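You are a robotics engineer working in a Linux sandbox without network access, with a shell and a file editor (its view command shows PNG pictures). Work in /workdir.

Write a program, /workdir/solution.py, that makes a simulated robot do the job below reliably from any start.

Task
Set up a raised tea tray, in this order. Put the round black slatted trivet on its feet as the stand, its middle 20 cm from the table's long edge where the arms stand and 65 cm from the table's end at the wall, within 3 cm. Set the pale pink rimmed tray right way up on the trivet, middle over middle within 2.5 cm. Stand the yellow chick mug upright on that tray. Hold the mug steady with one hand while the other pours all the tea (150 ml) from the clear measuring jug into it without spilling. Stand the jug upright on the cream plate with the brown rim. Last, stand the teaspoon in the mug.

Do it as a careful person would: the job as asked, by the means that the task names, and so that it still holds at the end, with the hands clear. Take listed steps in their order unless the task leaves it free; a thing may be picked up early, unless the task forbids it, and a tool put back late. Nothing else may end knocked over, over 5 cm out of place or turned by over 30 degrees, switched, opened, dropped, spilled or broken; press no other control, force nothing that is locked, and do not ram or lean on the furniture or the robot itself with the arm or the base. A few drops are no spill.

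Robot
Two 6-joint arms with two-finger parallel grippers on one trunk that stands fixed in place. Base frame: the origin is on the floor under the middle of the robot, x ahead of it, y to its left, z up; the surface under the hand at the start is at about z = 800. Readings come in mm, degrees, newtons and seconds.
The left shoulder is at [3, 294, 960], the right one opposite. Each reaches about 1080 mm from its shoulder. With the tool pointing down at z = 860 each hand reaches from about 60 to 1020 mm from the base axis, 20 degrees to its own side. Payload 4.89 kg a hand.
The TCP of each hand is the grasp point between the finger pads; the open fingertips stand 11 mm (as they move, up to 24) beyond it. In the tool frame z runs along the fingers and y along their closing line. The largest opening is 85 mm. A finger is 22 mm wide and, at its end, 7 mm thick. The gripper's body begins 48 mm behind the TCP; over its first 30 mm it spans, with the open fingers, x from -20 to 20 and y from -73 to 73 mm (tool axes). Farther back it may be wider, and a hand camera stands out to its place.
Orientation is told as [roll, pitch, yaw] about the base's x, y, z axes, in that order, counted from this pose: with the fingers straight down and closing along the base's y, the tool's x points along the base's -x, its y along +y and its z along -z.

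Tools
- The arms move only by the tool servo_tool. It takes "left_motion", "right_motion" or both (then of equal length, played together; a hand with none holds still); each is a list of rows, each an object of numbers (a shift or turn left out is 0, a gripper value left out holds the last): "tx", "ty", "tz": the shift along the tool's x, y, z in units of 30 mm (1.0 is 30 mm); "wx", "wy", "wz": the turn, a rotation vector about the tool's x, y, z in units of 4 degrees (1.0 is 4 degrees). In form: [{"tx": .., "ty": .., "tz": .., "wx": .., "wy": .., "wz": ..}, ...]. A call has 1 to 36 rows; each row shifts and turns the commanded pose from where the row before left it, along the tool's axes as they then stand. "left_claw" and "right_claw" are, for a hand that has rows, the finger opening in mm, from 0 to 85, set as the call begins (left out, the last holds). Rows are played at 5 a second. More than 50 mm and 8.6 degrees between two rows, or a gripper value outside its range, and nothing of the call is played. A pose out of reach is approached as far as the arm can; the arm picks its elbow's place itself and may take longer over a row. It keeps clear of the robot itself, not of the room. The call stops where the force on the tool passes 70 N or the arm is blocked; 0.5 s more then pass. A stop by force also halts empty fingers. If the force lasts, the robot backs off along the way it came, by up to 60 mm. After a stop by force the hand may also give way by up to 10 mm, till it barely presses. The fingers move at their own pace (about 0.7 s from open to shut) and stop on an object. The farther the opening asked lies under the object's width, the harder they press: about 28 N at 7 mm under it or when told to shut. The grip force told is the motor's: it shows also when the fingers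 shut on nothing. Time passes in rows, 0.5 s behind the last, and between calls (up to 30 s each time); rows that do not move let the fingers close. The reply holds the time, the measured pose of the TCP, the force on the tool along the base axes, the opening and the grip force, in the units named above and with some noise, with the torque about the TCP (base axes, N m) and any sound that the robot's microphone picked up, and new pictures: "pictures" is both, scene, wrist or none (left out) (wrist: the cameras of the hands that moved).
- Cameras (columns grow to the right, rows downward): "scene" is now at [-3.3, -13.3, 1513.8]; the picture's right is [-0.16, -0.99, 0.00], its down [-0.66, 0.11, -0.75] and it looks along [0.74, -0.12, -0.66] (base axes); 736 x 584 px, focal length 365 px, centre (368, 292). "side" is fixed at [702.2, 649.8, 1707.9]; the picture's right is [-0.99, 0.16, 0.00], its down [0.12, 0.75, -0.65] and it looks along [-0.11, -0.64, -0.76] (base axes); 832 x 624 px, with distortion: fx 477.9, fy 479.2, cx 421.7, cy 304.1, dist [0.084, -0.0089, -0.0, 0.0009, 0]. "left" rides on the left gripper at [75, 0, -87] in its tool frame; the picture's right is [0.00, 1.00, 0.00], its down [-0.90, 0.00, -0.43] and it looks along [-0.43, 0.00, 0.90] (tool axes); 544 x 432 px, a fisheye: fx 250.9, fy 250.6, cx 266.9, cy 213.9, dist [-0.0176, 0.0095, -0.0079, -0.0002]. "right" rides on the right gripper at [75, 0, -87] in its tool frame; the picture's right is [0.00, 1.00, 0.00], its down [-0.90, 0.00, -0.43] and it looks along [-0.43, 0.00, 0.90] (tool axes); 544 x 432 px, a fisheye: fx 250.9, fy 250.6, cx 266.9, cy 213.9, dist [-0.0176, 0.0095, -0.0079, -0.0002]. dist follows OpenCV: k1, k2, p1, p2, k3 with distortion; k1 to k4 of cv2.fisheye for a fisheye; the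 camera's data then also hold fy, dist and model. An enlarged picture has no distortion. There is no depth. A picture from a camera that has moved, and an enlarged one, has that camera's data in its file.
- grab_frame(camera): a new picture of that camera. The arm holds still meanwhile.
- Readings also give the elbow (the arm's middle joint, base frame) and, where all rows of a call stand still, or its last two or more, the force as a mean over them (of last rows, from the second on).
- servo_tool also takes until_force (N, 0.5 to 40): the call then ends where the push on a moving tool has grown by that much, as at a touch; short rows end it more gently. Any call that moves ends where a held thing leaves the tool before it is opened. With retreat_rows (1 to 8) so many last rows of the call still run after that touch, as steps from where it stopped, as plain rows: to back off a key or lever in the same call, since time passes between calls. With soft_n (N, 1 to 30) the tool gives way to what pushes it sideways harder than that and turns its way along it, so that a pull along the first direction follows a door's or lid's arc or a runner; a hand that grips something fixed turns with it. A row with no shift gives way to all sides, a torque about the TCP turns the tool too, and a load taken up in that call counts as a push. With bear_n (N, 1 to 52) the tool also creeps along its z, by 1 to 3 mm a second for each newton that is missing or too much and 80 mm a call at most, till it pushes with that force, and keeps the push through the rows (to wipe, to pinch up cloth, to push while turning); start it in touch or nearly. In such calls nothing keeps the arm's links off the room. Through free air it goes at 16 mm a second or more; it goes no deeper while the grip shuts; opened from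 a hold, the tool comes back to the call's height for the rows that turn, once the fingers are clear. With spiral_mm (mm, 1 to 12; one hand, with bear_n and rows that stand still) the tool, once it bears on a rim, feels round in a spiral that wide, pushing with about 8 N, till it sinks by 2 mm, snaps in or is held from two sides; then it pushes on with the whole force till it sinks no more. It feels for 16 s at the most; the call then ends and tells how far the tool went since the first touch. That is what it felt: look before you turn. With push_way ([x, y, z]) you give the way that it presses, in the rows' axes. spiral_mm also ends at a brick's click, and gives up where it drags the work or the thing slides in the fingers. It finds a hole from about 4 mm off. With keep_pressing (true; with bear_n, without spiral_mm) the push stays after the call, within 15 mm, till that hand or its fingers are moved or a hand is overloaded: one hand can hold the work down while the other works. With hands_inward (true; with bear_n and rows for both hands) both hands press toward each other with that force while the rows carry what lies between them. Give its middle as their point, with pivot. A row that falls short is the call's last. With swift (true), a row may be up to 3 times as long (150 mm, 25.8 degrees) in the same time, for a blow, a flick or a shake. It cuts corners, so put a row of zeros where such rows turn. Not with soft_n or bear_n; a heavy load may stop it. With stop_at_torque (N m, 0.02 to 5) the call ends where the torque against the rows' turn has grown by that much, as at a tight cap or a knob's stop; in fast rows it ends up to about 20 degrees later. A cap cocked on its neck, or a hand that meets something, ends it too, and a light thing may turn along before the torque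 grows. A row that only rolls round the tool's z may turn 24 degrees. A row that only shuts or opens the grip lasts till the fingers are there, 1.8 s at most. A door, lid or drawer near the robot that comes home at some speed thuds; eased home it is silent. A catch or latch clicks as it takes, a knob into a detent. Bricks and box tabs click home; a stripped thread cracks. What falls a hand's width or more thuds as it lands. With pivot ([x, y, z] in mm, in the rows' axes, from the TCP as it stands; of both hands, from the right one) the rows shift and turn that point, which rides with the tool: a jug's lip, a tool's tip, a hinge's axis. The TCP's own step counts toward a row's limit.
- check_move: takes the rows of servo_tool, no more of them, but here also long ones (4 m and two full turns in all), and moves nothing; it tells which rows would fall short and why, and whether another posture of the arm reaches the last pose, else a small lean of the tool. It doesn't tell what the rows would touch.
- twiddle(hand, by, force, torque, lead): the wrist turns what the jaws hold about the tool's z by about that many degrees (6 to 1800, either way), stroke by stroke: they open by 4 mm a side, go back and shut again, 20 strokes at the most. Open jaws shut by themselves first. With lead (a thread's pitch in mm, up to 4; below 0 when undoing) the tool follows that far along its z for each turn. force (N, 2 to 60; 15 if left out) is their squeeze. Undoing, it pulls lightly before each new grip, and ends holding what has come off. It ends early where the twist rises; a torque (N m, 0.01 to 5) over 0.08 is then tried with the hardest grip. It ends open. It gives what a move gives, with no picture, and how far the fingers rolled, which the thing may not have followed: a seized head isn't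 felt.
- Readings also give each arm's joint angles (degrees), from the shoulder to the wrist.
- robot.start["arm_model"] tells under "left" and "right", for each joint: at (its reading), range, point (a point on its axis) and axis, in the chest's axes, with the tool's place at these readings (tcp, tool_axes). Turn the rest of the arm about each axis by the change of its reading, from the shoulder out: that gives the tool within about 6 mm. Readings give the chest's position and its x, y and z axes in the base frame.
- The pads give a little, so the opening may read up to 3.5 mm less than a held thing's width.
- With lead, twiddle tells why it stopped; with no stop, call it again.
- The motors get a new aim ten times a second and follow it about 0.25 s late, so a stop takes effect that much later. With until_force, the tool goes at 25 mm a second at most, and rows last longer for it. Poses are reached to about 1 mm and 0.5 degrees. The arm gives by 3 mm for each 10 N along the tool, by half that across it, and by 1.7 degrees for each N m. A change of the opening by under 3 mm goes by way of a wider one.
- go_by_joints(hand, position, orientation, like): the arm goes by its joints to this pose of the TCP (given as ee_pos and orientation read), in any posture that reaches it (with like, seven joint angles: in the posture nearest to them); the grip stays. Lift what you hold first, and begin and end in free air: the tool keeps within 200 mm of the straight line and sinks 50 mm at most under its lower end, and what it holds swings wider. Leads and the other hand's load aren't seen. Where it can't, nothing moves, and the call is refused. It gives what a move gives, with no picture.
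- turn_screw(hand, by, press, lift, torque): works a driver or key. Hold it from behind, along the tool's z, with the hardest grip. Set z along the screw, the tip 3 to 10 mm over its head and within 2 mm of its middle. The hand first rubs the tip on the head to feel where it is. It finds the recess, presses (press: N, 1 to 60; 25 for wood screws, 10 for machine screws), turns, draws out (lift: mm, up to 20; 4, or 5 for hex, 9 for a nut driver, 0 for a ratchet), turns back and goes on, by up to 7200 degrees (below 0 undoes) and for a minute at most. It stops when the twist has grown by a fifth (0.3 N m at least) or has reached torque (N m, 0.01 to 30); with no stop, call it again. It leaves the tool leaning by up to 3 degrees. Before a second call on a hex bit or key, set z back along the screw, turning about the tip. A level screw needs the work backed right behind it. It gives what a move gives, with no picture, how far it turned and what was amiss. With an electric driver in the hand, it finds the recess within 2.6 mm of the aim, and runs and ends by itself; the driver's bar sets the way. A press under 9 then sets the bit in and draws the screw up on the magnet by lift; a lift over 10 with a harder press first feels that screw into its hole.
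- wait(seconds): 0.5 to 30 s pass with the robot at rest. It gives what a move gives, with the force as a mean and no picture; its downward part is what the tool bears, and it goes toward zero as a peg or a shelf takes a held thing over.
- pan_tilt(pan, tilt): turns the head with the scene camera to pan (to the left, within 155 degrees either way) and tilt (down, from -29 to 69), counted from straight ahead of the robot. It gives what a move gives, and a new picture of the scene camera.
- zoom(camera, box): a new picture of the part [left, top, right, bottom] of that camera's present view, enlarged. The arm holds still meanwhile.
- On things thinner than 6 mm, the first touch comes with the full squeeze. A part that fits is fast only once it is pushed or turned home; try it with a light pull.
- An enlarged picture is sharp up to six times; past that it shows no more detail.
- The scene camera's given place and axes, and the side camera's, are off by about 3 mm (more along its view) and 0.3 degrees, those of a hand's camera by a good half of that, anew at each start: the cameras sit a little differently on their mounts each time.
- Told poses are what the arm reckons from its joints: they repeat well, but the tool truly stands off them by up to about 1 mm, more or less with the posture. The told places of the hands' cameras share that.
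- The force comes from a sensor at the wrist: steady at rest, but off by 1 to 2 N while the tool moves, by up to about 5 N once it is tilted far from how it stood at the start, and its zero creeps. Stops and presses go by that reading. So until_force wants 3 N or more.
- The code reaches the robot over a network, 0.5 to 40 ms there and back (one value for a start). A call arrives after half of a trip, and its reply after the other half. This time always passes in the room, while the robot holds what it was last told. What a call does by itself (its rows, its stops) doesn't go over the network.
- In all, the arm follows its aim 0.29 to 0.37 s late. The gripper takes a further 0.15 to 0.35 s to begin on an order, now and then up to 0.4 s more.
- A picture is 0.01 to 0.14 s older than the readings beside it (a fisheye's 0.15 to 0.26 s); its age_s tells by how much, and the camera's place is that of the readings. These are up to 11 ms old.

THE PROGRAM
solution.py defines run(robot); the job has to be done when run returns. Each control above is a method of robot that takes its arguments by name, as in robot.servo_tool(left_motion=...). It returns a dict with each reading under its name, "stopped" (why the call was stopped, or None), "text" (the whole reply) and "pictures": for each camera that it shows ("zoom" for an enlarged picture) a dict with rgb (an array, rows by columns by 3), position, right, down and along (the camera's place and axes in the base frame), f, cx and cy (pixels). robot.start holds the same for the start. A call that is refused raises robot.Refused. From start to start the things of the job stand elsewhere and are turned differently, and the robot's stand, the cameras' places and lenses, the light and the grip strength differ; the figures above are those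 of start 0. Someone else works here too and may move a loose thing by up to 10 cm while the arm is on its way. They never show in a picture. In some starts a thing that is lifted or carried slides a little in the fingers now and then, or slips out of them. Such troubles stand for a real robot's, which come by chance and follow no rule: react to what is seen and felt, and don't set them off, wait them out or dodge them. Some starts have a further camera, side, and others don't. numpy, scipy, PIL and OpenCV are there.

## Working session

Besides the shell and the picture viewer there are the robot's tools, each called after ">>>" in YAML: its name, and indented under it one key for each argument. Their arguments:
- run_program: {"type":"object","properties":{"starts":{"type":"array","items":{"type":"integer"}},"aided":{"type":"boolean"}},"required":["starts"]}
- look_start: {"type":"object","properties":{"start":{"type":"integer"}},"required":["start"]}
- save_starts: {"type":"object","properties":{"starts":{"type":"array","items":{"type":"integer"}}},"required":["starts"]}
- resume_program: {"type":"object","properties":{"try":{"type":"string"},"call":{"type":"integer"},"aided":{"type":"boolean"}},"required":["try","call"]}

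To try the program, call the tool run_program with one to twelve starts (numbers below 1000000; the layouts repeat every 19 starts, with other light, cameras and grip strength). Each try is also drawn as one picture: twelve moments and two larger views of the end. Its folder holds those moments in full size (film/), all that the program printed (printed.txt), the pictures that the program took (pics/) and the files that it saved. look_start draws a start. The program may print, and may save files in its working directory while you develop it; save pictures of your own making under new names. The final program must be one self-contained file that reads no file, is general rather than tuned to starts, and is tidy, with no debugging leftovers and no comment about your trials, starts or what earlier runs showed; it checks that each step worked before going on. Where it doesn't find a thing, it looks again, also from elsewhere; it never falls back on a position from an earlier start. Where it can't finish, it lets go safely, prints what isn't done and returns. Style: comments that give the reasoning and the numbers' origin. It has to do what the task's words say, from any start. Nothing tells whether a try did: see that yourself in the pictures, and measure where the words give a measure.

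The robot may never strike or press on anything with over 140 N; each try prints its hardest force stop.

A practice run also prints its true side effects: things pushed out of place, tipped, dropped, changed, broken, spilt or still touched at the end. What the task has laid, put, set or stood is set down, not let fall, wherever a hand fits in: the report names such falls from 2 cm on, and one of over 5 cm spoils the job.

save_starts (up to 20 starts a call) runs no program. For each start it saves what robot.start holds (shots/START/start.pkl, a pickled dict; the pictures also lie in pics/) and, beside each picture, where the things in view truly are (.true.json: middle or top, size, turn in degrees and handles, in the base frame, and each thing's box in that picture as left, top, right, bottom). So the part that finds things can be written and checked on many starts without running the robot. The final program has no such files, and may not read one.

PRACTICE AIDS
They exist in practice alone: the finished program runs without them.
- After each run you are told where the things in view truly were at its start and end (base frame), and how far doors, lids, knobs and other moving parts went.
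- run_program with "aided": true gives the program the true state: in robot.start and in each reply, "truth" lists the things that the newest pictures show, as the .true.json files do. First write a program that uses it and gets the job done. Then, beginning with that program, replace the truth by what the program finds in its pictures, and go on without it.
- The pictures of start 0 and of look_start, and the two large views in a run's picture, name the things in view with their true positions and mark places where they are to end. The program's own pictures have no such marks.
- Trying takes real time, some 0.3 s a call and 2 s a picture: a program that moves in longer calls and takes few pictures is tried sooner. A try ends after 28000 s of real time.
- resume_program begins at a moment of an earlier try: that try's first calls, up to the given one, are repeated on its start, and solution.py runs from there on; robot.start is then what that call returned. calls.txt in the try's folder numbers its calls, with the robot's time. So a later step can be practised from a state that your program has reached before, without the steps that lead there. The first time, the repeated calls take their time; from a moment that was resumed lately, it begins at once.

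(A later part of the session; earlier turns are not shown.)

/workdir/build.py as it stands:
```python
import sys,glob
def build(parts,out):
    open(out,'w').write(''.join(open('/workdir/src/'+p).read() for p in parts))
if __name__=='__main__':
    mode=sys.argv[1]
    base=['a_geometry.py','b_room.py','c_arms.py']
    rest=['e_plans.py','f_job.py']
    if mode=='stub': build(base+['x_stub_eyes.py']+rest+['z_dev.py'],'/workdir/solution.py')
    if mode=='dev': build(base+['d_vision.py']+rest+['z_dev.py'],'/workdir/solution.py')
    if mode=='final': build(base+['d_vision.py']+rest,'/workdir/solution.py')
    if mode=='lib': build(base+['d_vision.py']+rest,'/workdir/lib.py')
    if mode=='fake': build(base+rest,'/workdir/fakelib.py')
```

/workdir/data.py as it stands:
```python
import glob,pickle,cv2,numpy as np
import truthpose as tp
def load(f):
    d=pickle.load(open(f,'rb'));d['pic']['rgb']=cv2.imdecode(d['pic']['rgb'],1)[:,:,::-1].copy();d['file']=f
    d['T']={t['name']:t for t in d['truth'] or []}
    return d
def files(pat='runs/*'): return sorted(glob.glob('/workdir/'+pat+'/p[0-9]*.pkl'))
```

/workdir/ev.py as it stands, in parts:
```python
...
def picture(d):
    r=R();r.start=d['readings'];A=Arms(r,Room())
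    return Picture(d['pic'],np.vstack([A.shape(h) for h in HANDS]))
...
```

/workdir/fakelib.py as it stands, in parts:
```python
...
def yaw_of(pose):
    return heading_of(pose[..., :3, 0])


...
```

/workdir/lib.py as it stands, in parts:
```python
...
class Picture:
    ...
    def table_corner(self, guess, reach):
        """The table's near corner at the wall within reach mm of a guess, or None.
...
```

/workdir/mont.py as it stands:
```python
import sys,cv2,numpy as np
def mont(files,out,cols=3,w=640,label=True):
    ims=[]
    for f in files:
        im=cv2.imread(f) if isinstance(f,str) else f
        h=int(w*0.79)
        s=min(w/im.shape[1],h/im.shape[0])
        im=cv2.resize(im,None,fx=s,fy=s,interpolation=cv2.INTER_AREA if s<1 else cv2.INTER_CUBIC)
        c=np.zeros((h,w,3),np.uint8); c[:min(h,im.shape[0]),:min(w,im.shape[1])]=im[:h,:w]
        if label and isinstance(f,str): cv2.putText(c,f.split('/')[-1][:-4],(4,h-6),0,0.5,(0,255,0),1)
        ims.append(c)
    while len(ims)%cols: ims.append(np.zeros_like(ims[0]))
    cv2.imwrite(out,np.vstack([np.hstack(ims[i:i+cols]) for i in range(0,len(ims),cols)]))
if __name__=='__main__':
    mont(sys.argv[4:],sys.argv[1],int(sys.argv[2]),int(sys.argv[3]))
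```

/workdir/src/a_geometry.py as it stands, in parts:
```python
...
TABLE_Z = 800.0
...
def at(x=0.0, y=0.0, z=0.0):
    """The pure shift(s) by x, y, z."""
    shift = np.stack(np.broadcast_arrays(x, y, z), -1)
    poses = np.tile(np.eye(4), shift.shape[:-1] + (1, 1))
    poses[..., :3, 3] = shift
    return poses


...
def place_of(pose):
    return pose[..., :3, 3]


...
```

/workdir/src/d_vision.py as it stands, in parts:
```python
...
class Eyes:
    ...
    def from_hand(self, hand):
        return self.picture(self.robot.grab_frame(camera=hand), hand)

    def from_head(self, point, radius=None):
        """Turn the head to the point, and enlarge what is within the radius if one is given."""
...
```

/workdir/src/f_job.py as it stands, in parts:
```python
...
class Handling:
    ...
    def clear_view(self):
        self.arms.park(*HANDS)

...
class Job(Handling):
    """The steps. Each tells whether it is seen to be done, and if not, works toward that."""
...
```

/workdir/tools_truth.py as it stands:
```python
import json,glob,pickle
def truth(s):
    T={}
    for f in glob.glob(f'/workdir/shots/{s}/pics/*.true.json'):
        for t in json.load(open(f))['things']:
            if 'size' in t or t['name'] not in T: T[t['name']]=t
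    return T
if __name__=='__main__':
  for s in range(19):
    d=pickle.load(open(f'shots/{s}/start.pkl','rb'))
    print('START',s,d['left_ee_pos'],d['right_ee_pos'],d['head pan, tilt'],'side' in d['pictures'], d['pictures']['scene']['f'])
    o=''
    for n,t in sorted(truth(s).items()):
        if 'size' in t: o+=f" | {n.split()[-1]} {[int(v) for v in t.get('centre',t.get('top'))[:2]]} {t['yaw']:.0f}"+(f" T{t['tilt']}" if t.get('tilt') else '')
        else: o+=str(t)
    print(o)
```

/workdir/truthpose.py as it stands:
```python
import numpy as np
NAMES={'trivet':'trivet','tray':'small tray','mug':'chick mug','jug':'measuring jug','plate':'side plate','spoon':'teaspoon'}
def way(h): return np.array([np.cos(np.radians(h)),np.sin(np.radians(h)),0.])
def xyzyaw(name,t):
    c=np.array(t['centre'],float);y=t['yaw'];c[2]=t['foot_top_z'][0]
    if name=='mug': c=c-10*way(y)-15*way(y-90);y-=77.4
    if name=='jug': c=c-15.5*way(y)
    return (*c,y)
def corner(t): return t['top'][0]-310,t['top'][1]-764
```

View /workdir/view/run.png

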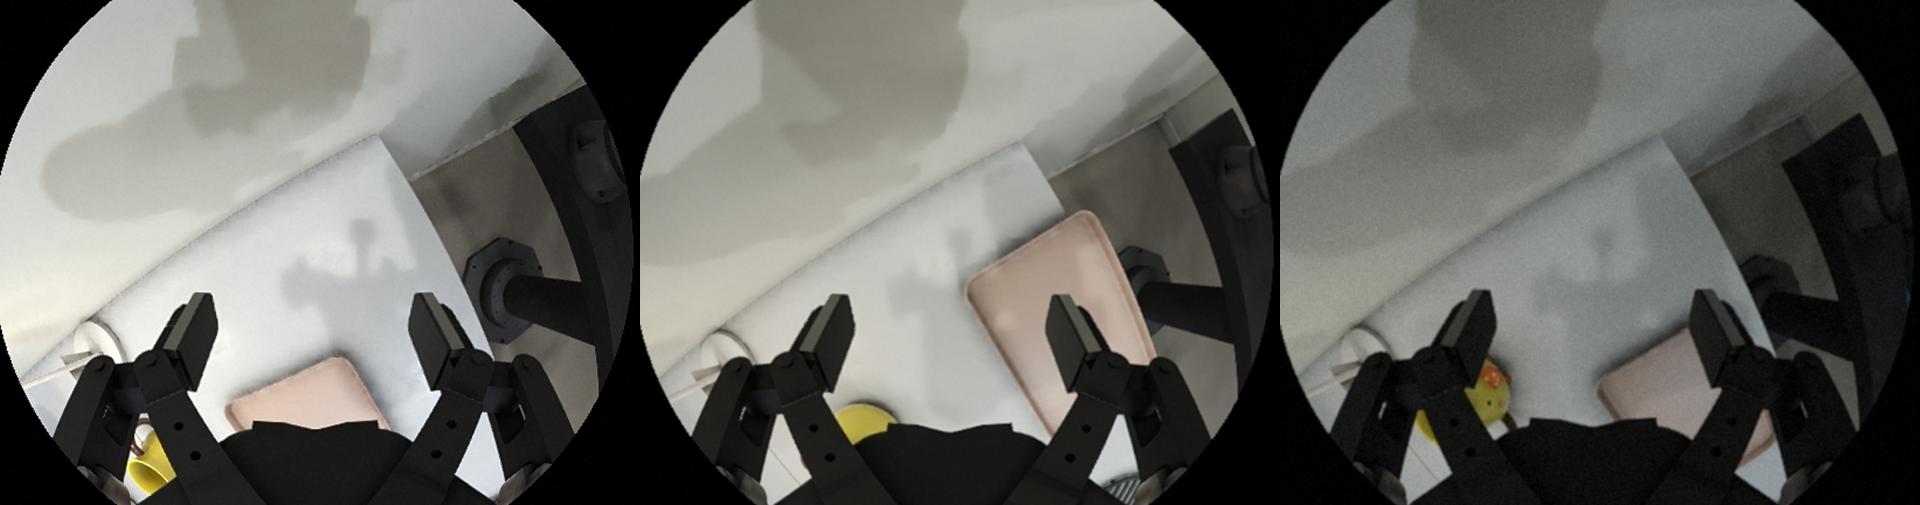

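```bash
cd /workdir; python - <<'EOF'
s=''.join(open('src/'+p).read() for p in ['a_geometry.py','b_room.py','c_arms.py','d_vision.py','e_plans.py','f_job.py'])
s+='''

def run(robot):
    job = Job(robot)
    job.clear_view()
    guess = at(400.0, -600.0, TABLE_Z)
    job.eyes.from_hand("right")
    for x, y in ((200.0, 380.0), (100.0, 100.0)):
        job.eyes.from_head(place_of(guess) + [x, y, 0.0])
'''+open('src/z_dev.py').read()
open('solution.py','w').write(s)
EOF
```

```text
(no output)
```

>>> run_program:
  starts: [19,20,21,22,23,24,25,26,27,28,29,30]
  aided: true

```text
start 19: the program ran to its end; ended at 10 s after 5 calls; force stops 0; side effects: none; picture: runs/016_start19/film.png
truly, at the start (base frame, mm): trivet middle [508.0, 70.0, 809.0], turned -96.0 degrees; back table top [740.0, 134.0, 800.0], turned 90.0 degrees; small tray middle [579.0, -463.0, 810.0], turned 90.0 degrees; chick mug middle [819.0, -469.0, 857.0], turned 176.0 degrees; measuring jug middle [893.0, 63.0, 872.0], turned -176.0 degrees; side plate middle [822.0, 307.0, 809.0], turned 27.0 degrees; teaspoon middle [838.0, -85.0, 807.0], turned -176.0 degrees; lamp head middle [952.0, -452.0, 1135.0], turned to -0.4 degrees (shut -30.0, open 50.0)
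truly, at the end (base frame, mm): trivet middle [508.0, 70.0, 809.0], turned -96.0 degrees; back table top [740.0, 134.0, 800.0], turned 90.0 degrees; small tray middle [579.0, -463.0, 810.0], turned 90.0 degrees; chick mug middle [819.0, -469.0, 857.0], turned 176.0 degrees; measuring jug middle [893.0, 63.0, 872.0], turned -176.0 degrees; side plate middle [822.0, 307.0, 809.0], turned 27.0 degrees; teaspoon middle [838.0, -85.0, 807.0], turned -176.0 degrees
truly, parts that move: lamp head turns from -30 (shut) to 50 (open) degrees: -0.4 at the start, -0.4 to -0.4 on the way, -0.4 at the end
calls 5 clock 10.1 cpu 0.7

start 20: the program ran to its end; ended at 10 s after 5 calls; force stops 0; side effects: none; picture: runs/016_start20/film.png
truly, at the start (base frame, mm): trivet middle [717.0, 206.0, 809.0], turned -125.0 degrees; back table top [790.0, 134.0, 800.0], turned 90.0 degrees; small tray middle [596.0, -394.0, 810.0], turned 90.0 degrees; chick mug middle [873.0, -420.0, 857.0], turned 73.0 degrees; measuring jug middle [965.0, -85.0, 872.0], turned -4.0 degrees; side plate middle [1000.0, 235.0, 809.0], turned -86.0 degrees; teaspoon middle [972.0, -255.0, 807.0], turned -112.0 degrees
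truly, at the end (base frame, mm): trivet middle [717.0, 206.0, 809.0], turned -125.0 degrees; back table top [790.0, 134.0, 800.0], turned 90.0 degrees; small tray middle [596.0, -394.0, 810.0], turned 90.0 degrees; chick mug middle [873.0, -420.0, 857.0], turned 73.0 degrees; measuring jug middle [965.0, -85.0, 872.0], turned -4.0 degrees; side plate middle [1000.0, 235.0, 809.0], turned -86.0 degrees; teaspoon middle [972.0, -255.0, 807.0], turned -112.0 degrees
calls 5 clock 9.9 cpu 0.8

start 21: the program ran to its end; ended at 10 s after 5 calls; force stops 0; side effects: none; picture: runs/016_start21/film.png
truly, at the start (base frame, mm): trivet middle [621.0, 10.0, 809.0], turned -128.0 degrees; back table top [790.0, 84.0, 800.0], turned 90.0 degrees; small tray middle [553.0, -410.0, 810.0], turned 90.0 degrees; chick mug middle [896.0, -426.0, 857.0], turned 62.0 degrees; measuring jug middle [922.0, -30.0, 872.0], turned -59.0 degrees; side plate middle [893.0, 262.0, 809.0], turned -88.0 degrees; teaspoon middle [757.0, -244.0, 807.0], turned -29.0 degrees
truly, at the end (base frame, mm): trivet middle [621.0, 10.0, 809.0], turned -128.0 degrees; back table top [790.0, 84.0, 800.0], turned 90.0 degrees; small tray middle [553.0, -410.0, 810.0], turned 90.0 degrees; chick mug middle [896.0, -426.0, 857.0], turned 62.0 degrees; measuring jug middle [922.0, -30.0, 872.0], turned -59.0 degrees; side plate middle [893.0, 262.0, 809.0], turned -88.0 degrees; teaspoon middle [757.0, -244.0, 807.0], turned -29.0 degrees
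calls 5 clock 10.1 cpu 0.7

start 22: the program ran to its end; ended at 10 s after 5 calls; force stops 0; side effects: none; picture: runs/016_start22/film.png
truly, at the start (base frame, mm): trivet middle [550.0, 286.0, 809.0], turned 178.0 degrees; back table top [740.0, 134.0, 800.0], turned 90.0 degrees; small tray middle [503.0, -284.0, 810.0], turned 90.0 degrees; chick mug middle [801.0, -560.0, 857.0], turned 58.0 degrees; measuring jug middle [832.0, 52.0, 872.0], turned 107.0 degrees; side plate middle [904.0, 445.0, 809.0], turned -28.0 degrees; teaspoon middle [844.0, -128.0, 807.0], turned 27.0 degrees; lamp head middle [952.0, -452.0, 1135.0], turned to -0.4 degrees (shut -30.0, open 50.0)
truly, at the end (base frame, mm): trivet middle [550.0, 286.0, 809.0], turned 178.0 degrees; back table top [740.0, 134.0, 800.0], turned 90.0 degrees; small tray middle [503.0, -284.0, 810.0], turned 90.0 degrees; chick mug middle [801.0, -560.0, 857.0], turned 58.0 degrees; measuring jug middle [832.0, 52.0, 872.0], turned 107.0 degrees; side plate middle [904.0, 445.0, 809.0], turned -28.0 degrees; teaspoon middle [844.0, -128.0, 807.0], turned 27.0 degrees
truly, parts that move: lamp head turns from -30 (shut) to 50 (open) degrees: -0.4 at the start, -0.4 to -0.4 on the way, -0.4 at the end
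calls 5 clock 9.7 cpu 0.8

start 23: the program ran to its end; ended at 8 s after 5 calls; force stops 0; side effects: none; picture: runs/016_start23/film.png
truly, at the start (base frame, mm): trivet middle [600.0, 300.0, 809.0], turned 90.0 degrees; back table top [740.0, 184.0, 800.0], turned 90.0 degrees; small tray middle [593.0, -242.0, 810.0], turned 90.0 degrees; chick mug middle [768.0, -499.0, 857.0], turned 1.0 degrees; measuring jug middle [843.0, 55.0, 872.0], turned -23.0 degrees; side plate middle [842.0, 342.0, 809.0], turned -148.0 degrees; teaspoon middle [832.0, -280.0, 807.0], turned -95.0 degrees
truly, at the end (base frame, mm): trivet middle [600.0, 300.0, 809.0], turned 90.0 degrees; back table top [740.0, 184.0, 800.0], turned 90.0 degrees; small tray middle [593.0, -242.0, 810.0], turned 90.0 degrees; chick mug middle [768.0, -499.0, 857.0], turned 1.0 degrees; measuring jug middle [843.0, 55.0, 872.0], turned -23.0 degrees; side plate middle [842.0, 342.0, 809.0], turned -148.0 degrees; teaspoon middle [832.0, -280.0, 807.0], turned -95.0 degrees
calls 5 clock 7.8 cpu 0.6

start 24: the program ran to its end; ended at 10 s after 5 calls; force stops 0; side effects: none; picture: runs/016_start24/film.png
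truly, at the start (base frame, mm): trivet middle [647.0, 309.0, 809.0], turned 101.0 degrees; back table top [790.0, 134.0, 800.0], turned 90.0 degrees; small tray middle [667.0, -268.0, 810.0], turned 90.0 degrees; chick mug middle [908.0, -332.0, 857.0], turned 45.0 degrees; measuring jug middle [908.0, 55.0, 872.0], turned 64.0 degrees; side plate middle [932.0, 305.0, 809.0], turned -123.0 degrees; teaspoon middle [908.0, -161.0, 807.0], turned 22.0 degrees; lamp head middle [1002.0, -452.0, 1135.0], turned to -0.4 degrees (shut -30.0, open 50.0)
truly, at the end (base frame, mm): trivet middle [647.0, 309.0, 809.0], turned 101.0 degrees; back table top [790.0, 134.0, 800.0], turned 90.0 degrees; small tray middle [667.0, -268.0, 810.0], turned 90.0 degrees; chick mug middle [908.0, -332.0, 857.0], turned 45.0 degrees; measuring jug middle [908.0, 55.0, 872.0], turned 64.0 degrees; side plate middle [932.0, 305.0, 809.0], turned -123.0 degrees; teaspoon middle [908.0, -161.0, 807.0], turned 22.0 degrees
truly, parts that move: lamp head turns from -30 (shut) to 50 (open) degrees: -0.4 at the start, -0.4 to -0.4 on the way, -0.4 at the end
calls 5 clock 9.5 cpu 0.8

start 25: the program ran to its end; ended at 9 s after 5 calls; force stops 0; side effects: none; picture: runs/016_start25/film.png
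truly, at the start (base frame, mm): trivet middle [279.0, 219.0, 809.0], turned -176.0 degrees; back table top [490.0, 184.0, 800.0], turned 90.0 degrees; small tray middle [336.0, -183.0, 810.0], turned 90.0 degrees; chick mug middle [502.0, -510.0, 857.0], turned 132.0 degrees; measuring jug middle [619.0, 87.0, 872.0], turned -125.0 degrees; side plate middle [587.0, 329.0, 809.0], turned 130.0 degrees; teaspoon middle [655.0, -298.0, 807.0], turned -124.0 degrees; lamp head middle [703.0, -402.0, 1135.0], turned to -0.4 degrees (shut -30.0, open 50.0)
truly, at the end (base frame, mm): trivet middle [279.0, 219.0, 809.0], turned -176.0 degrees; back table top [490.0, 184.0, 800.0], turned 90.0 degrees; small tray middle [336.0, -183.0, 810.0], turned 90.0 degrees; chick mug middle [502.0, -510.0, 857.0], turned 132.0 degrees; measuring jug middle [619.0, 87.0, 872.0], turned -125.0 degrees; side plate middle [587.0, 329.0, 809.0], turned 130.0 degrees; teaspoon middle [655.0, -298.0, 807.0], turned -124.0 degrees; lamp head middle [703.0, -402.0, 1135.0], turned to -0.4 degrees (shut -30.0, open 50.0)
truly, parts that move: lamp head turns from -30 (shut) to 50 (open) degrees: -0.4 at the start, -0.4 to -0.4 on the way, -0.4 at the end
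calls 5 clock 8.9 cpu 0.7

start 26: the program ran to its end; ended at 10 s after 5 calls; force stops 0; side effects: none; picture: runs/016_start26/film.png
truly, at the start (base frame, mm): trivet middle [530.0, 152.0, 809.0], turned 103.0 degrees; back table top [690.0, 84.0, 800.0], turned 90.0 degrees; small tray middle [531.0, -295.0, 810.0], turned 90.0 degrees; chick mug middle [768.0, -489.0, 857.0], turned -169.0 degrees; measuring jug middle [872.0, -17.0, 872.0], turned 113.0 degrees; side plate middle [777.0, 328.0, 809.0], turned 91.0 degrees; teaspoon middle [761.0, -312.0, 807.0], turned -168.0 degrees; lamp head middle [903.0, -502.0, 1135.0], turned to -0.4 degrees (shut -30.0, open 50.0)
truly, at the end (base frame, mm): trivet middle [530.0, 152.0, 809.0], turned 103.0 degrees; back table top [690.0, 84.0, 800.0], turned 90.0 degrees; small tray middle [531.0, -295.0, 810.0], turned 90.0 degrees; chick mug middle [768.0, -489.0, 857.0], turned -169.0 degrees; measuring jug middle [872.0, -17.0, 872.0], turned 113.0 degrees; side plate middle [777.0, 328.0, 809.0], turned 91.0 degrees; teaspoon middle [761.0, -312.0, 807.0], turned -168.0 degrees
truly, parts that move: lamp head turns from -30 (shut) to 50 (open) degrees: -0.4 at the start, -0.4 to -0.4 on the way, -0.4 at the end
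calls 5 clock 10.3 cpu 0.7

start 27: the program ran to its end; ended at 9 s after 5 calls; force stops 0; side effects: none; picture: runs/016_start27/film.png
truly, at the start (base frame, mm): trivet middle [595.0, 264.0, 809.0], turned -91.0 degrees; back table top [790.0, 134.0, 800.0], turned 90.0 degrees; small tray middle [580.0, -257.0, 810.0], turned 90.0 degrees; chick mug middle [715.0, -544.0, 857.0], turned -135.0 degrees; measuring jug middle [939.0, -128.0, 872.0], turned 21.0 degrees; side plate middle [812.0, 259.0, 809.0], turned 175.0 degrees; teaspoon middle [829.0, -369.0, 807.0], turned 145.0 degrees
truly, at the end (base frame, mm): trivet middle [595.0, 264.0, 809.0], turned -91.0 degrees; back table top [790.0, 134.0, 800.0], turned 90.0 degrees; small tray middle [580.0, -257.0, 810.0], turned 90.0 degrees; chick mug middle [715.0, -544.0, 857.0], turned -135.0 degrees; measuring jug middle [939.0, -128.0, 872.0], turned 21.0 degrees; side plate middle [812.0, 259.0, 809.0], turned 175.0 degrees; teaspoon middle [829.0, -369.0, 807.0], turned 145.0 degrees
calls 5 clock 9.2 cpu 0.6

start 28: the program ran to its end; ended at 10 s after 5 calls; force stops 0; side effects: none; picture: runs/016_start28/film.png
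truly, at the start (base frame, mm): trivet middle [657.0, 91.0, 809.0], turned 82.0 degrees; back table top [740.0, 134.0, 800.0], turned 90.0 degrees; small tray middle [535.0, -295.0, 810.0], turned 90.0 degrees; chick mug middle [828.0, -500.0, 857.0], turned -58.0 degrees; measuring jug middle [868.0, 57.0, 872.0], turned 88.0 degrees; side plate middle [884.0, 390.0, 809.0], turned 66.0 degrees; teaspoon middle [904.0, -261.0, 807.0], turned 21.0 degrees
truly, at the end (base frame, mm): trivet middle [657.0, 91.0, 809.0], turned 82.0 degrees; back table top [740.0, 134.0, 800.0], turned 90.0 degrees; small tray middle [535.0, -295.0, 810.0], turned 90.0 degrees; chick mug middle [828.0, -500.0, 857.0], turned -58.0 degrees; measuring jug middle [868.0, 57.0, 872.0], turned 88.0 degrees; side plate middle [884.0, 390.0, 809.0], turned 66.0 degrees; teaspoon middle [904.0, -261.0, 807.0], turned 21.0 degrees
calls 5 clock 9.7 cpu 0.7

start 29: the program ran to its end; ended at 8 s after 5 calls; force stops 0; side effects: none; picture: runs/016_start29/film.png
truly, at the start (base frame, mm): trivet middle [547.0, 257.0, 809.0], turned -57.0 degrees; back table top [740.0, 184.0, 800.0], turned 90.0 degrees; small tray middle [566.0, -302.0, 810.0], turned 90.0 degrees; chick mug middle [842.0, -384.0, 857.0], turned -149.0 degrees; measuring jug middle [914.0, 61.0, 872.0], turned 161.0 degrees; side plate middle [933.0, 330.0, 809.0], turned 83.0 degrees; teaspoon middle [805.0, -160.0, 807.0], turned 118.0 degrees
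truly, at the end (base frame, mm): trivet middle [547.0, 257.0, 809.0], turned -57.0 degrees; back table top [740.0, 184.0, 800.0], turned 90.0 degrees; small tray middle [566.0, -302.0, 810.0], turned 90.0 degrees; chick mug middle [842.0, -384.0, 857.0], turned -149.0 degrees; measuring jug middle [914.0, 61.0, 872.0], turned 161.0 degrees; side plate middle [933.0, 330.0, 809.0], turned 83.0 degrees; teaspoon middle [805.0, -160.0, 807.0], turned 118.0 degrees
calls 5 clock 8.1 cpu 0.7

start 30: the program ran to its end; ended at 9 s after 5 calls; force stops 0; side effects: none; picture: runs/016_start30/film.png
truly, at the start (base frame, mm): trivet middle [469.0, 171.0, 809.0], turned 21.0 degrees; back table top [690.0, 84.0, 800.0], turned 90.0 degrees; small tray middle [477.0, -347.0, 810.0], turned 90.0 degrees; chick mug middle [704.0, -540.0, 857.0], turned 178.0 degrees; measuring jug middle [813.0, -22.0, 872.0], turned -35.0 degrees; side plate middle [818.0, 346.0, 809.0], turned -17.0 degrees; teaspoon middle [699.0, -363.0, 807.0], turned 151.0 degrees
truly, at the end (base frame, mm): trivet middle [469.0, 171.0, 809.0], turned 21.0 degrees; back table top [690.0, 84.0, 800.0], turned 90.0 degrees; small tray middle [477.0, -347.0, 810.0], turned 90.0 degrees; chick mug middle [704.0, -540.0, 857.0], turned 178.0 degrees; measuring jug middle [813.0, -22.0, 872.0], turned -35.0 degrees; side plate middle [818.0, 346.0, 809.0], turned -17.0 degrees; teaspoon middle [699.0, -363.0, 807.0], turned 151.0 degrees
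calls 5 clock 8.8 cpu 0.7
```

>>> run_program:
  starts: [31,32,33,34,35,36,37,40,59,44,46,52]
  aided: true

```text
start 31: the program ran to its end; ended at 8 s after 5 calls; force stops 0; side effects: none; picture: runs/017_start31/film.png
truly, at the start (base frame, mm): trivet middle [518.0, 154.0, 809.0], turned -80.0 degrees; back table top [740.0, 134.0, 800.0], turned 90.0 degrees; small tray middle [712.0, -259.0, 810.0], turned 90.0 degrees; chick mug middle [957.0, -369.0, 857.0], turned -14.0 degrees; measuring jug middle [887.0, -7.0, 872.0], turned -20.0 degrees; side plate middle [856.0, 269.0, 809.0], turned 24.0 degrees; teaspoon middle [957.0, -161.0, 807.0], turned 156.0 degrees
truly, at the end (base frame, mm): trivet middle [518.0, 154.0, 809.0], turned -80.0 degrees; back table top [740.0, 134.0, 800.0], turned 90.0 degrees; small tray middle [712.0, -259.0, 810.0], turned 90.0 degrees; chick mug middle [957.0, -369.0, 857.0], turned -14.0 degrees; measuring jug middle [887.0, -7.0, 872.0], turned -20.0 degrees; side plate middle [856.0, 269.0, 809.0], turned 24.0 degrees; teaspoon middle [957.0, -161.0, 807.0], turned 156.0 degrees
calls 5 clock 8.1 cpu 0.6

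start 32: the program ran to its end; ended at 10 s after 5 calls; force stops 0; side effects: none; picture: runs/017_start32/film.png
truly, at the start (base frame, mm): trivet middle [535.0, 310.0, 809.0], turned -9.0 degrees; back table top [690.0, 134.0, 800.0], turned 90.0 degrees; small tray middle [518.0, -248.0, 810.0], turned 90.0 degrees; chick mug middle [852.0, -380.0, 857.0], turned 7.0 degrees; measuring jug middle [892.0, 68.0, 872.0], turned 5.0 degrees; side plate middle [839.0, 308.0, 809.0], turned 30.0 degrees; teaspoon middle [724.0, -240.0, 807.0], turned -85.0 degrees; lamp head middle [903.0, -452.0, 1135.0], turned to -0.4 degrees (shut -30.0, open 50.0)
truly, at the end (base frame, mm): trivet middle [535.0, 310.0, 809.0], turned -9.0 degrees; back table top [690.0, 134.0, 800.0], turned 90.0 degrees; small tray middle [518.0, -248.0, 810.0], turned 90.0 degrees; chick mug middle [852.0, -380.0, 857.0], turned 7.0 degrees; measuring jug middle [892.0, 68.0, 872.0], turned 5.0 degrees; side plate middle [839.0, 308.0, 809.0], turned 30.0 degrees; teaspoon middle [724.0, -240.0, 807.0], turned -85.0 degrees
truly, parts that move: lamp head turns from -30 (shut) to 50 (open) degrees: -0.4 at the start, -0.4 to -0.4 on the way, -0.4 at the end
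calls 5 clock 9.6 cpu 0.7

start 33: the program ran to its end; ended at 10 s after 5 calls; force stops 0; side effects: none; picture: runs/017_start33/film.png
truly, at the start (base frame, mm): trivet middle [618.0, 180.0, 809.0], turned -114.0 degrees; back table top [740.0, 84.0, 800.0], turned 90.0 degrees; small tray middle [548.0, -357.0, 810.0], turned 90.0 degrees; chick mug middle [815.0, -448.0, 857.0], turned 34.0 degrees; measuring jug middle [900.0, -40.0, 872.0], turned 110.0 degrees; side plate middle [936.0, 375.0, 809.0], turned 75.0 degrees; teaspoon middle [895.0, -242.0, 807.0], turned -132.0 degrees; lamp head middle [952.0, -502.0, 1135.0], turned to -0.4 degrees (shut -30.0, open 50.0)
truly, at the end (base frame, mm): trivet middle [618.0, 180.0, 809.0], turned -114.0 degrees; back table top [740.0, 84.0, 800.0], turned 90.0 degrees; small tray middle [548.0, -357.0, 810.0], turned 90.0 degrees; chick mug middle [815.0, -448.0, 857.0], turned 34.0 degrees; measuring jug middle [900.0, -40.0, 872.0], turned 110.0 degrees; side plate middle [936.0, 375.0, 809.0], turned 75.0 degrees; teaspoon middle [895.0, -242.0, 807.0], turned -132.0 degrees
truly, parts that move: lamp head turns from -30 (shut) to 50 (open) degrees: -0.4 at the start, -0.4 to -0.4 on the way, -0.4 at the end
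calls 5 clock 9.9 cpu 0.7

start 34: the program ran to its end; ended at 10 s after 5 calls; force stops 0; side effects: none; picture: runs/017_start34/film.png
truly, at the start (base frame, mm): trivet middle [554.0, 104.0, 809.0], turned 25.0 degrees; back table top [690.0, 134.0, 800.0], turned 90.0 degrees; small tray middle [528.0, -375.0, 810.0], turned 90.0 degrees; chick mug middle [742.0, -547.0, 857.0], turned 6.0 degrees; measuring jug middle [803.0, 110.0, 872.0], turned -98.0 degrees; side plate middle [810.0, 341.0, 809.0], turned -68.0 degrees; teaspoon middle [780.0, -318.0, 807.0], turned 163.0 degrees
truly, at the end (base frame, mm): trivet middle [554.0, 104.0, 809.0], turned 25.0 degrees; back table top [690.0, 134.0, 800.0], turned 90.0 degrees; small tray middle [528.0, -375.0, 810.0], turned 90.0 degrees; chick mug middle [742.0, -547.0, 857.0], turned 6.0 degrees; measuring jug middle [803.0, 110.0, 872.0], turned -98.0 degrees; side plate middle [810.0, 341.0, 809.0], turned -68.0 degrees; teaspoon middle [780.0, -318.0, 807.0], turned 163.0 degrees
calls 5 clock 9.9 cpu 0.7

start 35: the program ran to its end; ended at 8 s after 5 calls; force stops 0; side effects: none; picture: runs/017_start35/film.png
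truly, at the start (base frame, mm): trivet middle [694.0, 277.0, 809.0], turned -176.0 degrees; back table top [790.0, 134.0, 800.0], turned 90.0 degrees; small tray middle [600.0, -284.0, 810.0], turned 90.0 degrees; chick mug middle [886.0, -494.0, 857.0], turned -120.0 degrees; measuring jug middle [918.0, -191.0, 872.0], turned 85.0 degrees; side plate middle [936.0, 372.0, 809.0], turned 42.0 degrees; teaspoon middle [747.0, -324.0, 807.0], turned 77.0 degrees
truly, at the end (base frame, mm): trivet middle [694.0, 277.0, 809.0], turned -176.0 degrees; back table top [790.0, 134.0, 800.0], turned 90.0 degrees; small tray middle [600.0, -284.0, 810.0], turned 90.0 degrees; chick mug middle [886.0, -494.0, 857.0], turned -120.0 degrees; measuring jug middle [918.0, -191.0, 872.0], turned 85.0 degrees; side plate middle [936.0, 372.0, 809.0], turned 42.0 degrees; teaspoon middle [747.0, -324.0, 807.0], turned 77.0 degrees
calls 5 clock 8.0 cpu 0.6

start 36: the program ran to its end; ended at 9 s after 5 calls; force stops 0; side effects: none; picture: runs/017_start36/film.png
truly, at the start (base frame, mm): trivet middle [657.0, 95.0, 809.0], turned 79.0 degrees; back table top [740.0, 84.0, 800.0], turned 90.0 degrees; small tray middle [622.0, -425.0, 810.0], turned 90.0 degrees; chick mug middle [861.0, -437.0, 857.0], turned -178.0 degrees; measuring jug middle [878.0, 34.0, 872.0], turned -180.0 degrees; side plate middle [908.0, 347.0, 809.0], turned -87.0 degrees; teaspoon middle [944.0, -174.0, 807.0], turned 53.0 degrees
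truly, at the end (base frame, mm): trivet middle [657.0, 95.0, 809.0], turned 79.0 degrees; back table top [740.0, 84.0, 800.0], turned 90.0 degrees; small tray middle [622.0, -425.0, 810.0], turned 90.0 degrees; chick mug middle [861.0, -437.0, 857.0], turned -178.0 degrees; measuring jug middle [878.0, 34.0, 872.0], turned -180.0 degrees; side plate middle [908.0, 347.0, 809.0], turned -87.0 degrees; teaspoon middle [944.0, -174.0, 807.0], turned 53.0 degrees
calls 5 clock 8.7 cpu 0.6

start 37: the program ran to its end; ended at 10 s after 5 calls; force stops 0; side effects: none; picture: runs/017_start37/film.png
truly, at the start (base frame, mm): trivet middle [552.0, 60.0, 809.0], turned -113.0 degrees; back table top [740.0, 84.0, 800.0], turned 90.0 degrees; small tray middle [662.0, -400.0, 810.0], turned 90.0 degrees; chick mug middle [891.0, -390.0, 857.0], turned -88.0 degrees; measuring jug middle [905.0, -28.0, 872.0], turned -64.0 degrees; side plate middle [837.0, 257.0, 809.0], turned -80.0 degrees; teaspoon middle [915.0, -239.0, 807.0], turned 158.0 degrees; lamp head middle [953.0, -502.0, 1135.0], turned to -0.4 degrees (shut -30.0, open 50.0)
truly, at the end (base frame, mm): trivet middle [552.0, 60.0, 809.0], turned -113.0 degrees; back table top [740.0, 84.0, 800.0], turned 90.0 degrees; small tray middle [662.0, -400.0, 810.0], turned 90.0 degrees; chick mug middle [891.0, -390.0, 857.0], turned -88.0 degrees; measuring jug middle [905.0, -28.0, 872.0], turned -64.0 degrees; side plate middle [837.0, 257.0, 809.0], turned -80.0 degrees; teaspoon middle [915.0, -239.0, 807.0], turned 158.0 degrees
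truly, parts that move: lamp head turns from -30 (shut) to 50 (open) degrees: -0.4 at the start, -0.4 to -0.4 on the way, -0.4 at the end
calls 5 clock 9.9 cpu 0.7

start 40: the program ran to its end; ended at 10 s after 5 calls; force stops 0; side effects: none; picture: runs/017_start40/film.png
truly, at the start (base frame, mm): trivet middle [621.0, 10.0, 809.0], turned -128.0 degrees; back table top [790.0, 84.0, 800.0], turned 90.0 degrees; small tray middle [553.0, -410.0, 810.0], turned 90.0 degrees; chick mug middle [896.0, -426.0, 857.0], turned 62.0 degrees; measuring jug middle [922.0, -30.0, 872.0], turned -59.0 degrees; side plate middle [893.0, 262.0, 809.0], turned -88.0 degrees; teaspoon middle [757.0, -244.0, 807.0], turned -29.0 degrees
truly, at the end (base frame, mm): trivet middle [621.0, 10.0, 809.0], turned -128.0 degrees; back table top [790.0, 84.0, 800.0], turned 90.0 degrees; small tray middle [553.0, -410.0, 810.0], turned 90.0 degrees; chick mug middle [896.0, -426.0, 857.0], turned 62.0 degrees; measuring jug middle [922.0, -30.0, 872.0], turned -59.0 degrees; side plate middle [893.0, 262.0, 809.0], turned -88.0 degrees; teaspoon middle [757.0, -244.0, 807.0], turned -29.0 degrees
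calls 5 clock 10.3 cpu 0.6

start 59: the program ran to its end; ended at 10 s after 5 calls; force stops 0; side effects: none; picture: runs/017_start59/film.png
truly, at the start (base frame, mm): trivet middle [621.0, 10.0, 809.0], turned -128.0 degrees; back table top [790.0, 84.0, 800.0], turned 90.0 degrees; small tray middle [553.0, -410.0, 810.0], turned 90.0 degrees; chick mug middle [896.0, -426.0, 857.0], turned 62.0 degrees; measuring jug middle [922.0, -30.0, 872.0], turned -59.0 degrees; side plate middle [893.0, 262.0, 809.0], turned -88.0 degrees; teaspoon middle [757.0, -244.0, 807.0], turned -29.0 degrees
truly, at the end (base frame, mm): trivet middle [621.0, 10.0, 809.0], turned -128.0 degrees; back table top [790.0, 84.0, 800.0], turned 90.0 degrees; small tray middle [553.0, -410.0, 810.0], turned 90.0 degrees; chick mug middle [896.0, -426.0, 857.0], turned 62.0 degrees; measuring jug middle [922.0, -30.0, 872.0], turned -59.0 degrees; side plate middle [893.0, 262.0, 809.0], turned -88.0 degrees; teaspoon middle [757.0, -244.0, 807.0], turned -29.0 degrees
calls 5 clock 10.0 cpu 0.7

start 44: the program ran to its end; ended at 9 s after 5 calls; force stops 0; side effects: none; picture: runs/017_start44/film.png
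truly, at the start (base frame, mm): trivet middle [279.0, 219.0, 809.0], turned -176.0 degrees; back table top [490.0, 184.0, 800.0], turned 90.0 degrees; small tray middle [336.0, -183.0, 810.0], turned 90.0 degrees; chick mug middle [502.0, -510.0, 857.0], turned 132.0 degrees; measuring jug middle [619.0, 87.0, 872.0], turned -125.0 degrees; side plate middle [587.0, 329.0, 809.0], turned 130.0 degrees; teaspoon middle [655.0, -298.0, 807.0], turned -124.0 degrees; lamp head middle [703.0, -402.0, 1135.0], turned to -0.4 degrees (shut -30.0, open 50.0)
truly, at the end (base frame, mm): trivet middle [279.0, 219.0, 809.0], turned -176.0 degrees; back table top [490.0, 184.0, 800.0], turned 90.0 degrees; small tray middle [336.0, -183.0, 810.0], turned 90.0 degrees; chick mug middle [502.0, -510.0, 857.0], turned 132.0 degrees; measuring jug middle [619.0, 87.0, 872.0], turned -125.0 degrees; side plate middle [587.0, 329.0, 809.0], turned 130.0 degrees; teaspoon middle [655.0, -298.0, 807.0], turned -124.0 degrees; lamp head middle [703.0, -402.0, 1135.0], turned to -0.4 degrees (shut -30.0, open 50.0)
truly, parts that move: lamp head turns from -30 (shut) to 50 (open) degrees: -0.4 at the start, -0.4 to -0.4 on the way, -0.4 at the end
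calls 5 clock 8.6 cpu 0.6

start 46: the program ran to its end; ended at 9 s after 5 calls; force stops 0; side effects: none; picture: runs/017_start46/film.png
truly, at the start (base frame, mm): trivet middle [595.0, 264.0, 809.0], turned -91.0 degrees; back table top [790.0, 134.0, 800.0], turned 90.0 degrees; small tray middle [580.0, -257.0, 810.0], turned 90.0 degrees; chick mug middle [715.0, -544.0, 857.0], turned -135.0 degrees; measuring jug middle [939.0, -129.0, 872.0], turned 21.0 degrees; side plate middle [812.0, 259.0, 809.0], turned 175.0 degrees; teaspoon middle [829.0, -369.0, 807.0], turned 145.0 degrees
truly, at the end (base frame, mm): trivet middle [595.0, 264.0, 809.0], turned -91.0 degrees; back table top [790.0, 134.0, 800.0], turned 90.0 degrees; small tray middle [580.0, -257.0, 810.0], turned 90.0 degrees; chick mug middle [715.0, -544.0, 857.0], turned -135.0 degrees; measuring jug middle [939.0, -129.0, 872.0], turned 21.0 degrees; side plate middle [812.0, 259.0, 809.0], turned 175.0 degrees; teaspoon middle [829.0, -369.0, 807.0], turned 145.0 degrees
calls 5 clock 8.5 cpu 0.6

start 52: the program ran to its end; ended at 8 s after 5 calls; force stops 0; side effects: none; picture: runs/017_start52/film.png
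truly, at the start (base frame, mm): trivet middle [618.0, 180.0, 809.0], turned -114.0 degrees; back table top [740.0, 84.0, 800.0], turned 90.0 degrees; small tray middle [548.0, -357.0, 810.0], turned 90.0 degrees; chick mug middle [815.0, -448.0, 857.0], turned 34.0 degrees; measuring jug middle [900.0, -40.0, 872.0], turned 110.0 degrees; side plate middle [936.0, 375.0, 809.0], turned 75.0 degrees; teaspoon middle [895.0, -242.0, 807.0], turned -132.0 degrees
truly, at the end (base frame, mm): trivet middle [618.0, 180.0, 809.0], turned -114.0 degrees; back table top [740.0, 84.0, 800.0], turned 90.0 degrees; small tray middle [548.0, -357.0, 810.0], turned 90.0 degrees; chick mug middle [815.0, -448.0, 857.0], turned 34.0 degrees; measuring jug middle [900.0, -40.0, 872.0], turned 110.0 degrees; side plate middle [936.0, 375.0, 809.0], turned 75.0 degrees; teaspoon middle [895.0, -242.0, 807.0], turned -132.0 degrees
calls 5 clock 7.9 cpu 0.6
```

```bash
cd /workdir; python build.py lib; cat > t18.py <<'EOF'
from ev import *
import glob
from tools_truth import truth as tr
guess=at(400.,-600.,800.)
for run in sorted(glob.glob('runs/01[67]*')):
    s=int(run.split('start')[1]);c=tp.corner(tr(s%19)['back table']);G=at(c[0]+200,c[1]+650,800.)
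    out=[]
    for f in sorted(glob.glob(run+'/p0*.pkl')):
        d=data.load(f);P=picture(d);r=P.table_corner(guess,380.)
        out.append('      None      ' if r is None else '%5.1f %5.1f %5.2f'%(*(place_of(r@at(200,650))-place_of(G))[:2],yaw_of(r)))
    print(s,c,' | '.join(out))
EOF
python t18.py
```

```text
19 (430.0, -630.0)   2.0   0.0  0.00 |   1.5   4.0 -0.50 |   3.5   4.0 -0.50
20 (480.0, -630.0)  -0.7   5.2  0.25 |   5.4 -16.7  0.25 |   1.4 -12.8  0.25
21 (480.0, -680.0)  -1.5   0.8 -0.25 |  -1.6  -9.2 -0.25 |  -1.5  -3.2 -0.25
22 (430.0, -630.0)       None       |  -1.3   5.0 -0.25 |   2.7   7.0 -0.25
23 (430.0, -580.0)  -6.0   0.0  0.00 |   0.9   1.0 -0.25 |   0.9  -1.0 -0.25
24 (480.0, -630.0)  -2.0   2.0  0.00 |   3.3  -8.8  0.25 |   1.3  -6.8  0.25
25 (180.0, -580.0)  -7.8   5.6  1.00 |  -0.9  -0.1  0.25 |  -0.9   1.9  0.25
26 (380.0, -680.0)  -2.0   2.0  0.00 |   1.5   8.8  0.25 |   3.5   6.8  0.25
27 (480.0, -630.0) -310.0   2.0  0.00 |   2.7 -13.5  0.50 |  -1.4  -3.5  0.50
28 (430.0, -630.0) -262.0 176.0  0.00 |   2.0   4.0  0.00 |   5.3  -3.8  1.00
29 (430.0, -580.0)  -1.5 143.0  0.25 |   4.0  -2.0  0.00 |   3.1  -3.0  0.25
30 (380.0, -680.0)  -4.5   4.8  0.25 |  -0.5  -1.2  0.25 |  -0.5   2.8  0.25
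31 (430.0, -630.0)  -6.0   6.0  0.00 |   0.0   0.0  0.00 |  -0.7  -1.0  0.25
32 (380.0, -630.0)  -2.0 242.0  0.00 |  -0.7 -11.2  0.25 |  -2.7  -5.2  0.25
33 (430.0, -680.0)  -1.5  -1.0 -0.25 |   8.8 169.0  0.25 |   4.8 171.0  0.25
34 (380.0, -630.0)   2.0   0.0  0.00 |  10.6 -16.8 -0.25 |   8.0 -18.0  0.00
35 (480.0, -630.0)  -6.7   1.2  0.25 |  -4.7   5.2  0.25 |  -4.7   9.2  0.25
36 (430.0, -680.0)  -2.0   2.0  0.00 |   9.0  -0.1 -0.50 |  10.5  -5.0 -0.25
37 (430.0, -680.0)   0.0   0.0  0.00 |  -1.0   6.0 -0.50 |   2.5   7.0 -0.25
40 (480.0, -680.0)  -2.0   6.0  0.00 |  10.5  -7.3 -0.25 |  10.0 -10.0  0.00
44 (180.0, -580.0) -12.7   5.4  1.25 |  -2.0   0.0  0.00 |  -0.9   1.9  0.25
46 (480.0, -630.0)  -6.7  -0.8  0.25 |  -5.4   2.4  0.50 |  -7.5   8.4  0.50
52 (430.0, -680.0)  -4.5  -1.0  0.25 |   1.5   3.0  0.25 |   1.5   3.0  0.25
59 (480.0, -680.0) -310.6 210.1 -0.25 |   8.0 -10.0  0.00 |   5.6 -12.7  0.25
```

```bash
cd /workdir; python - <<'EOF'
import data,cv2,numpy as np
from mont import mont
ims=[]
for s in ('017_start33','017_start34','016_start28'):
  for f in data.files('runs/'+s):
    d=data.load(f);ims.append(d['pic']['rgb'][:,:,::-1].copy())
mont(ims,'view/run.png',3,640)
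EOF
```

```text
(no output)
```

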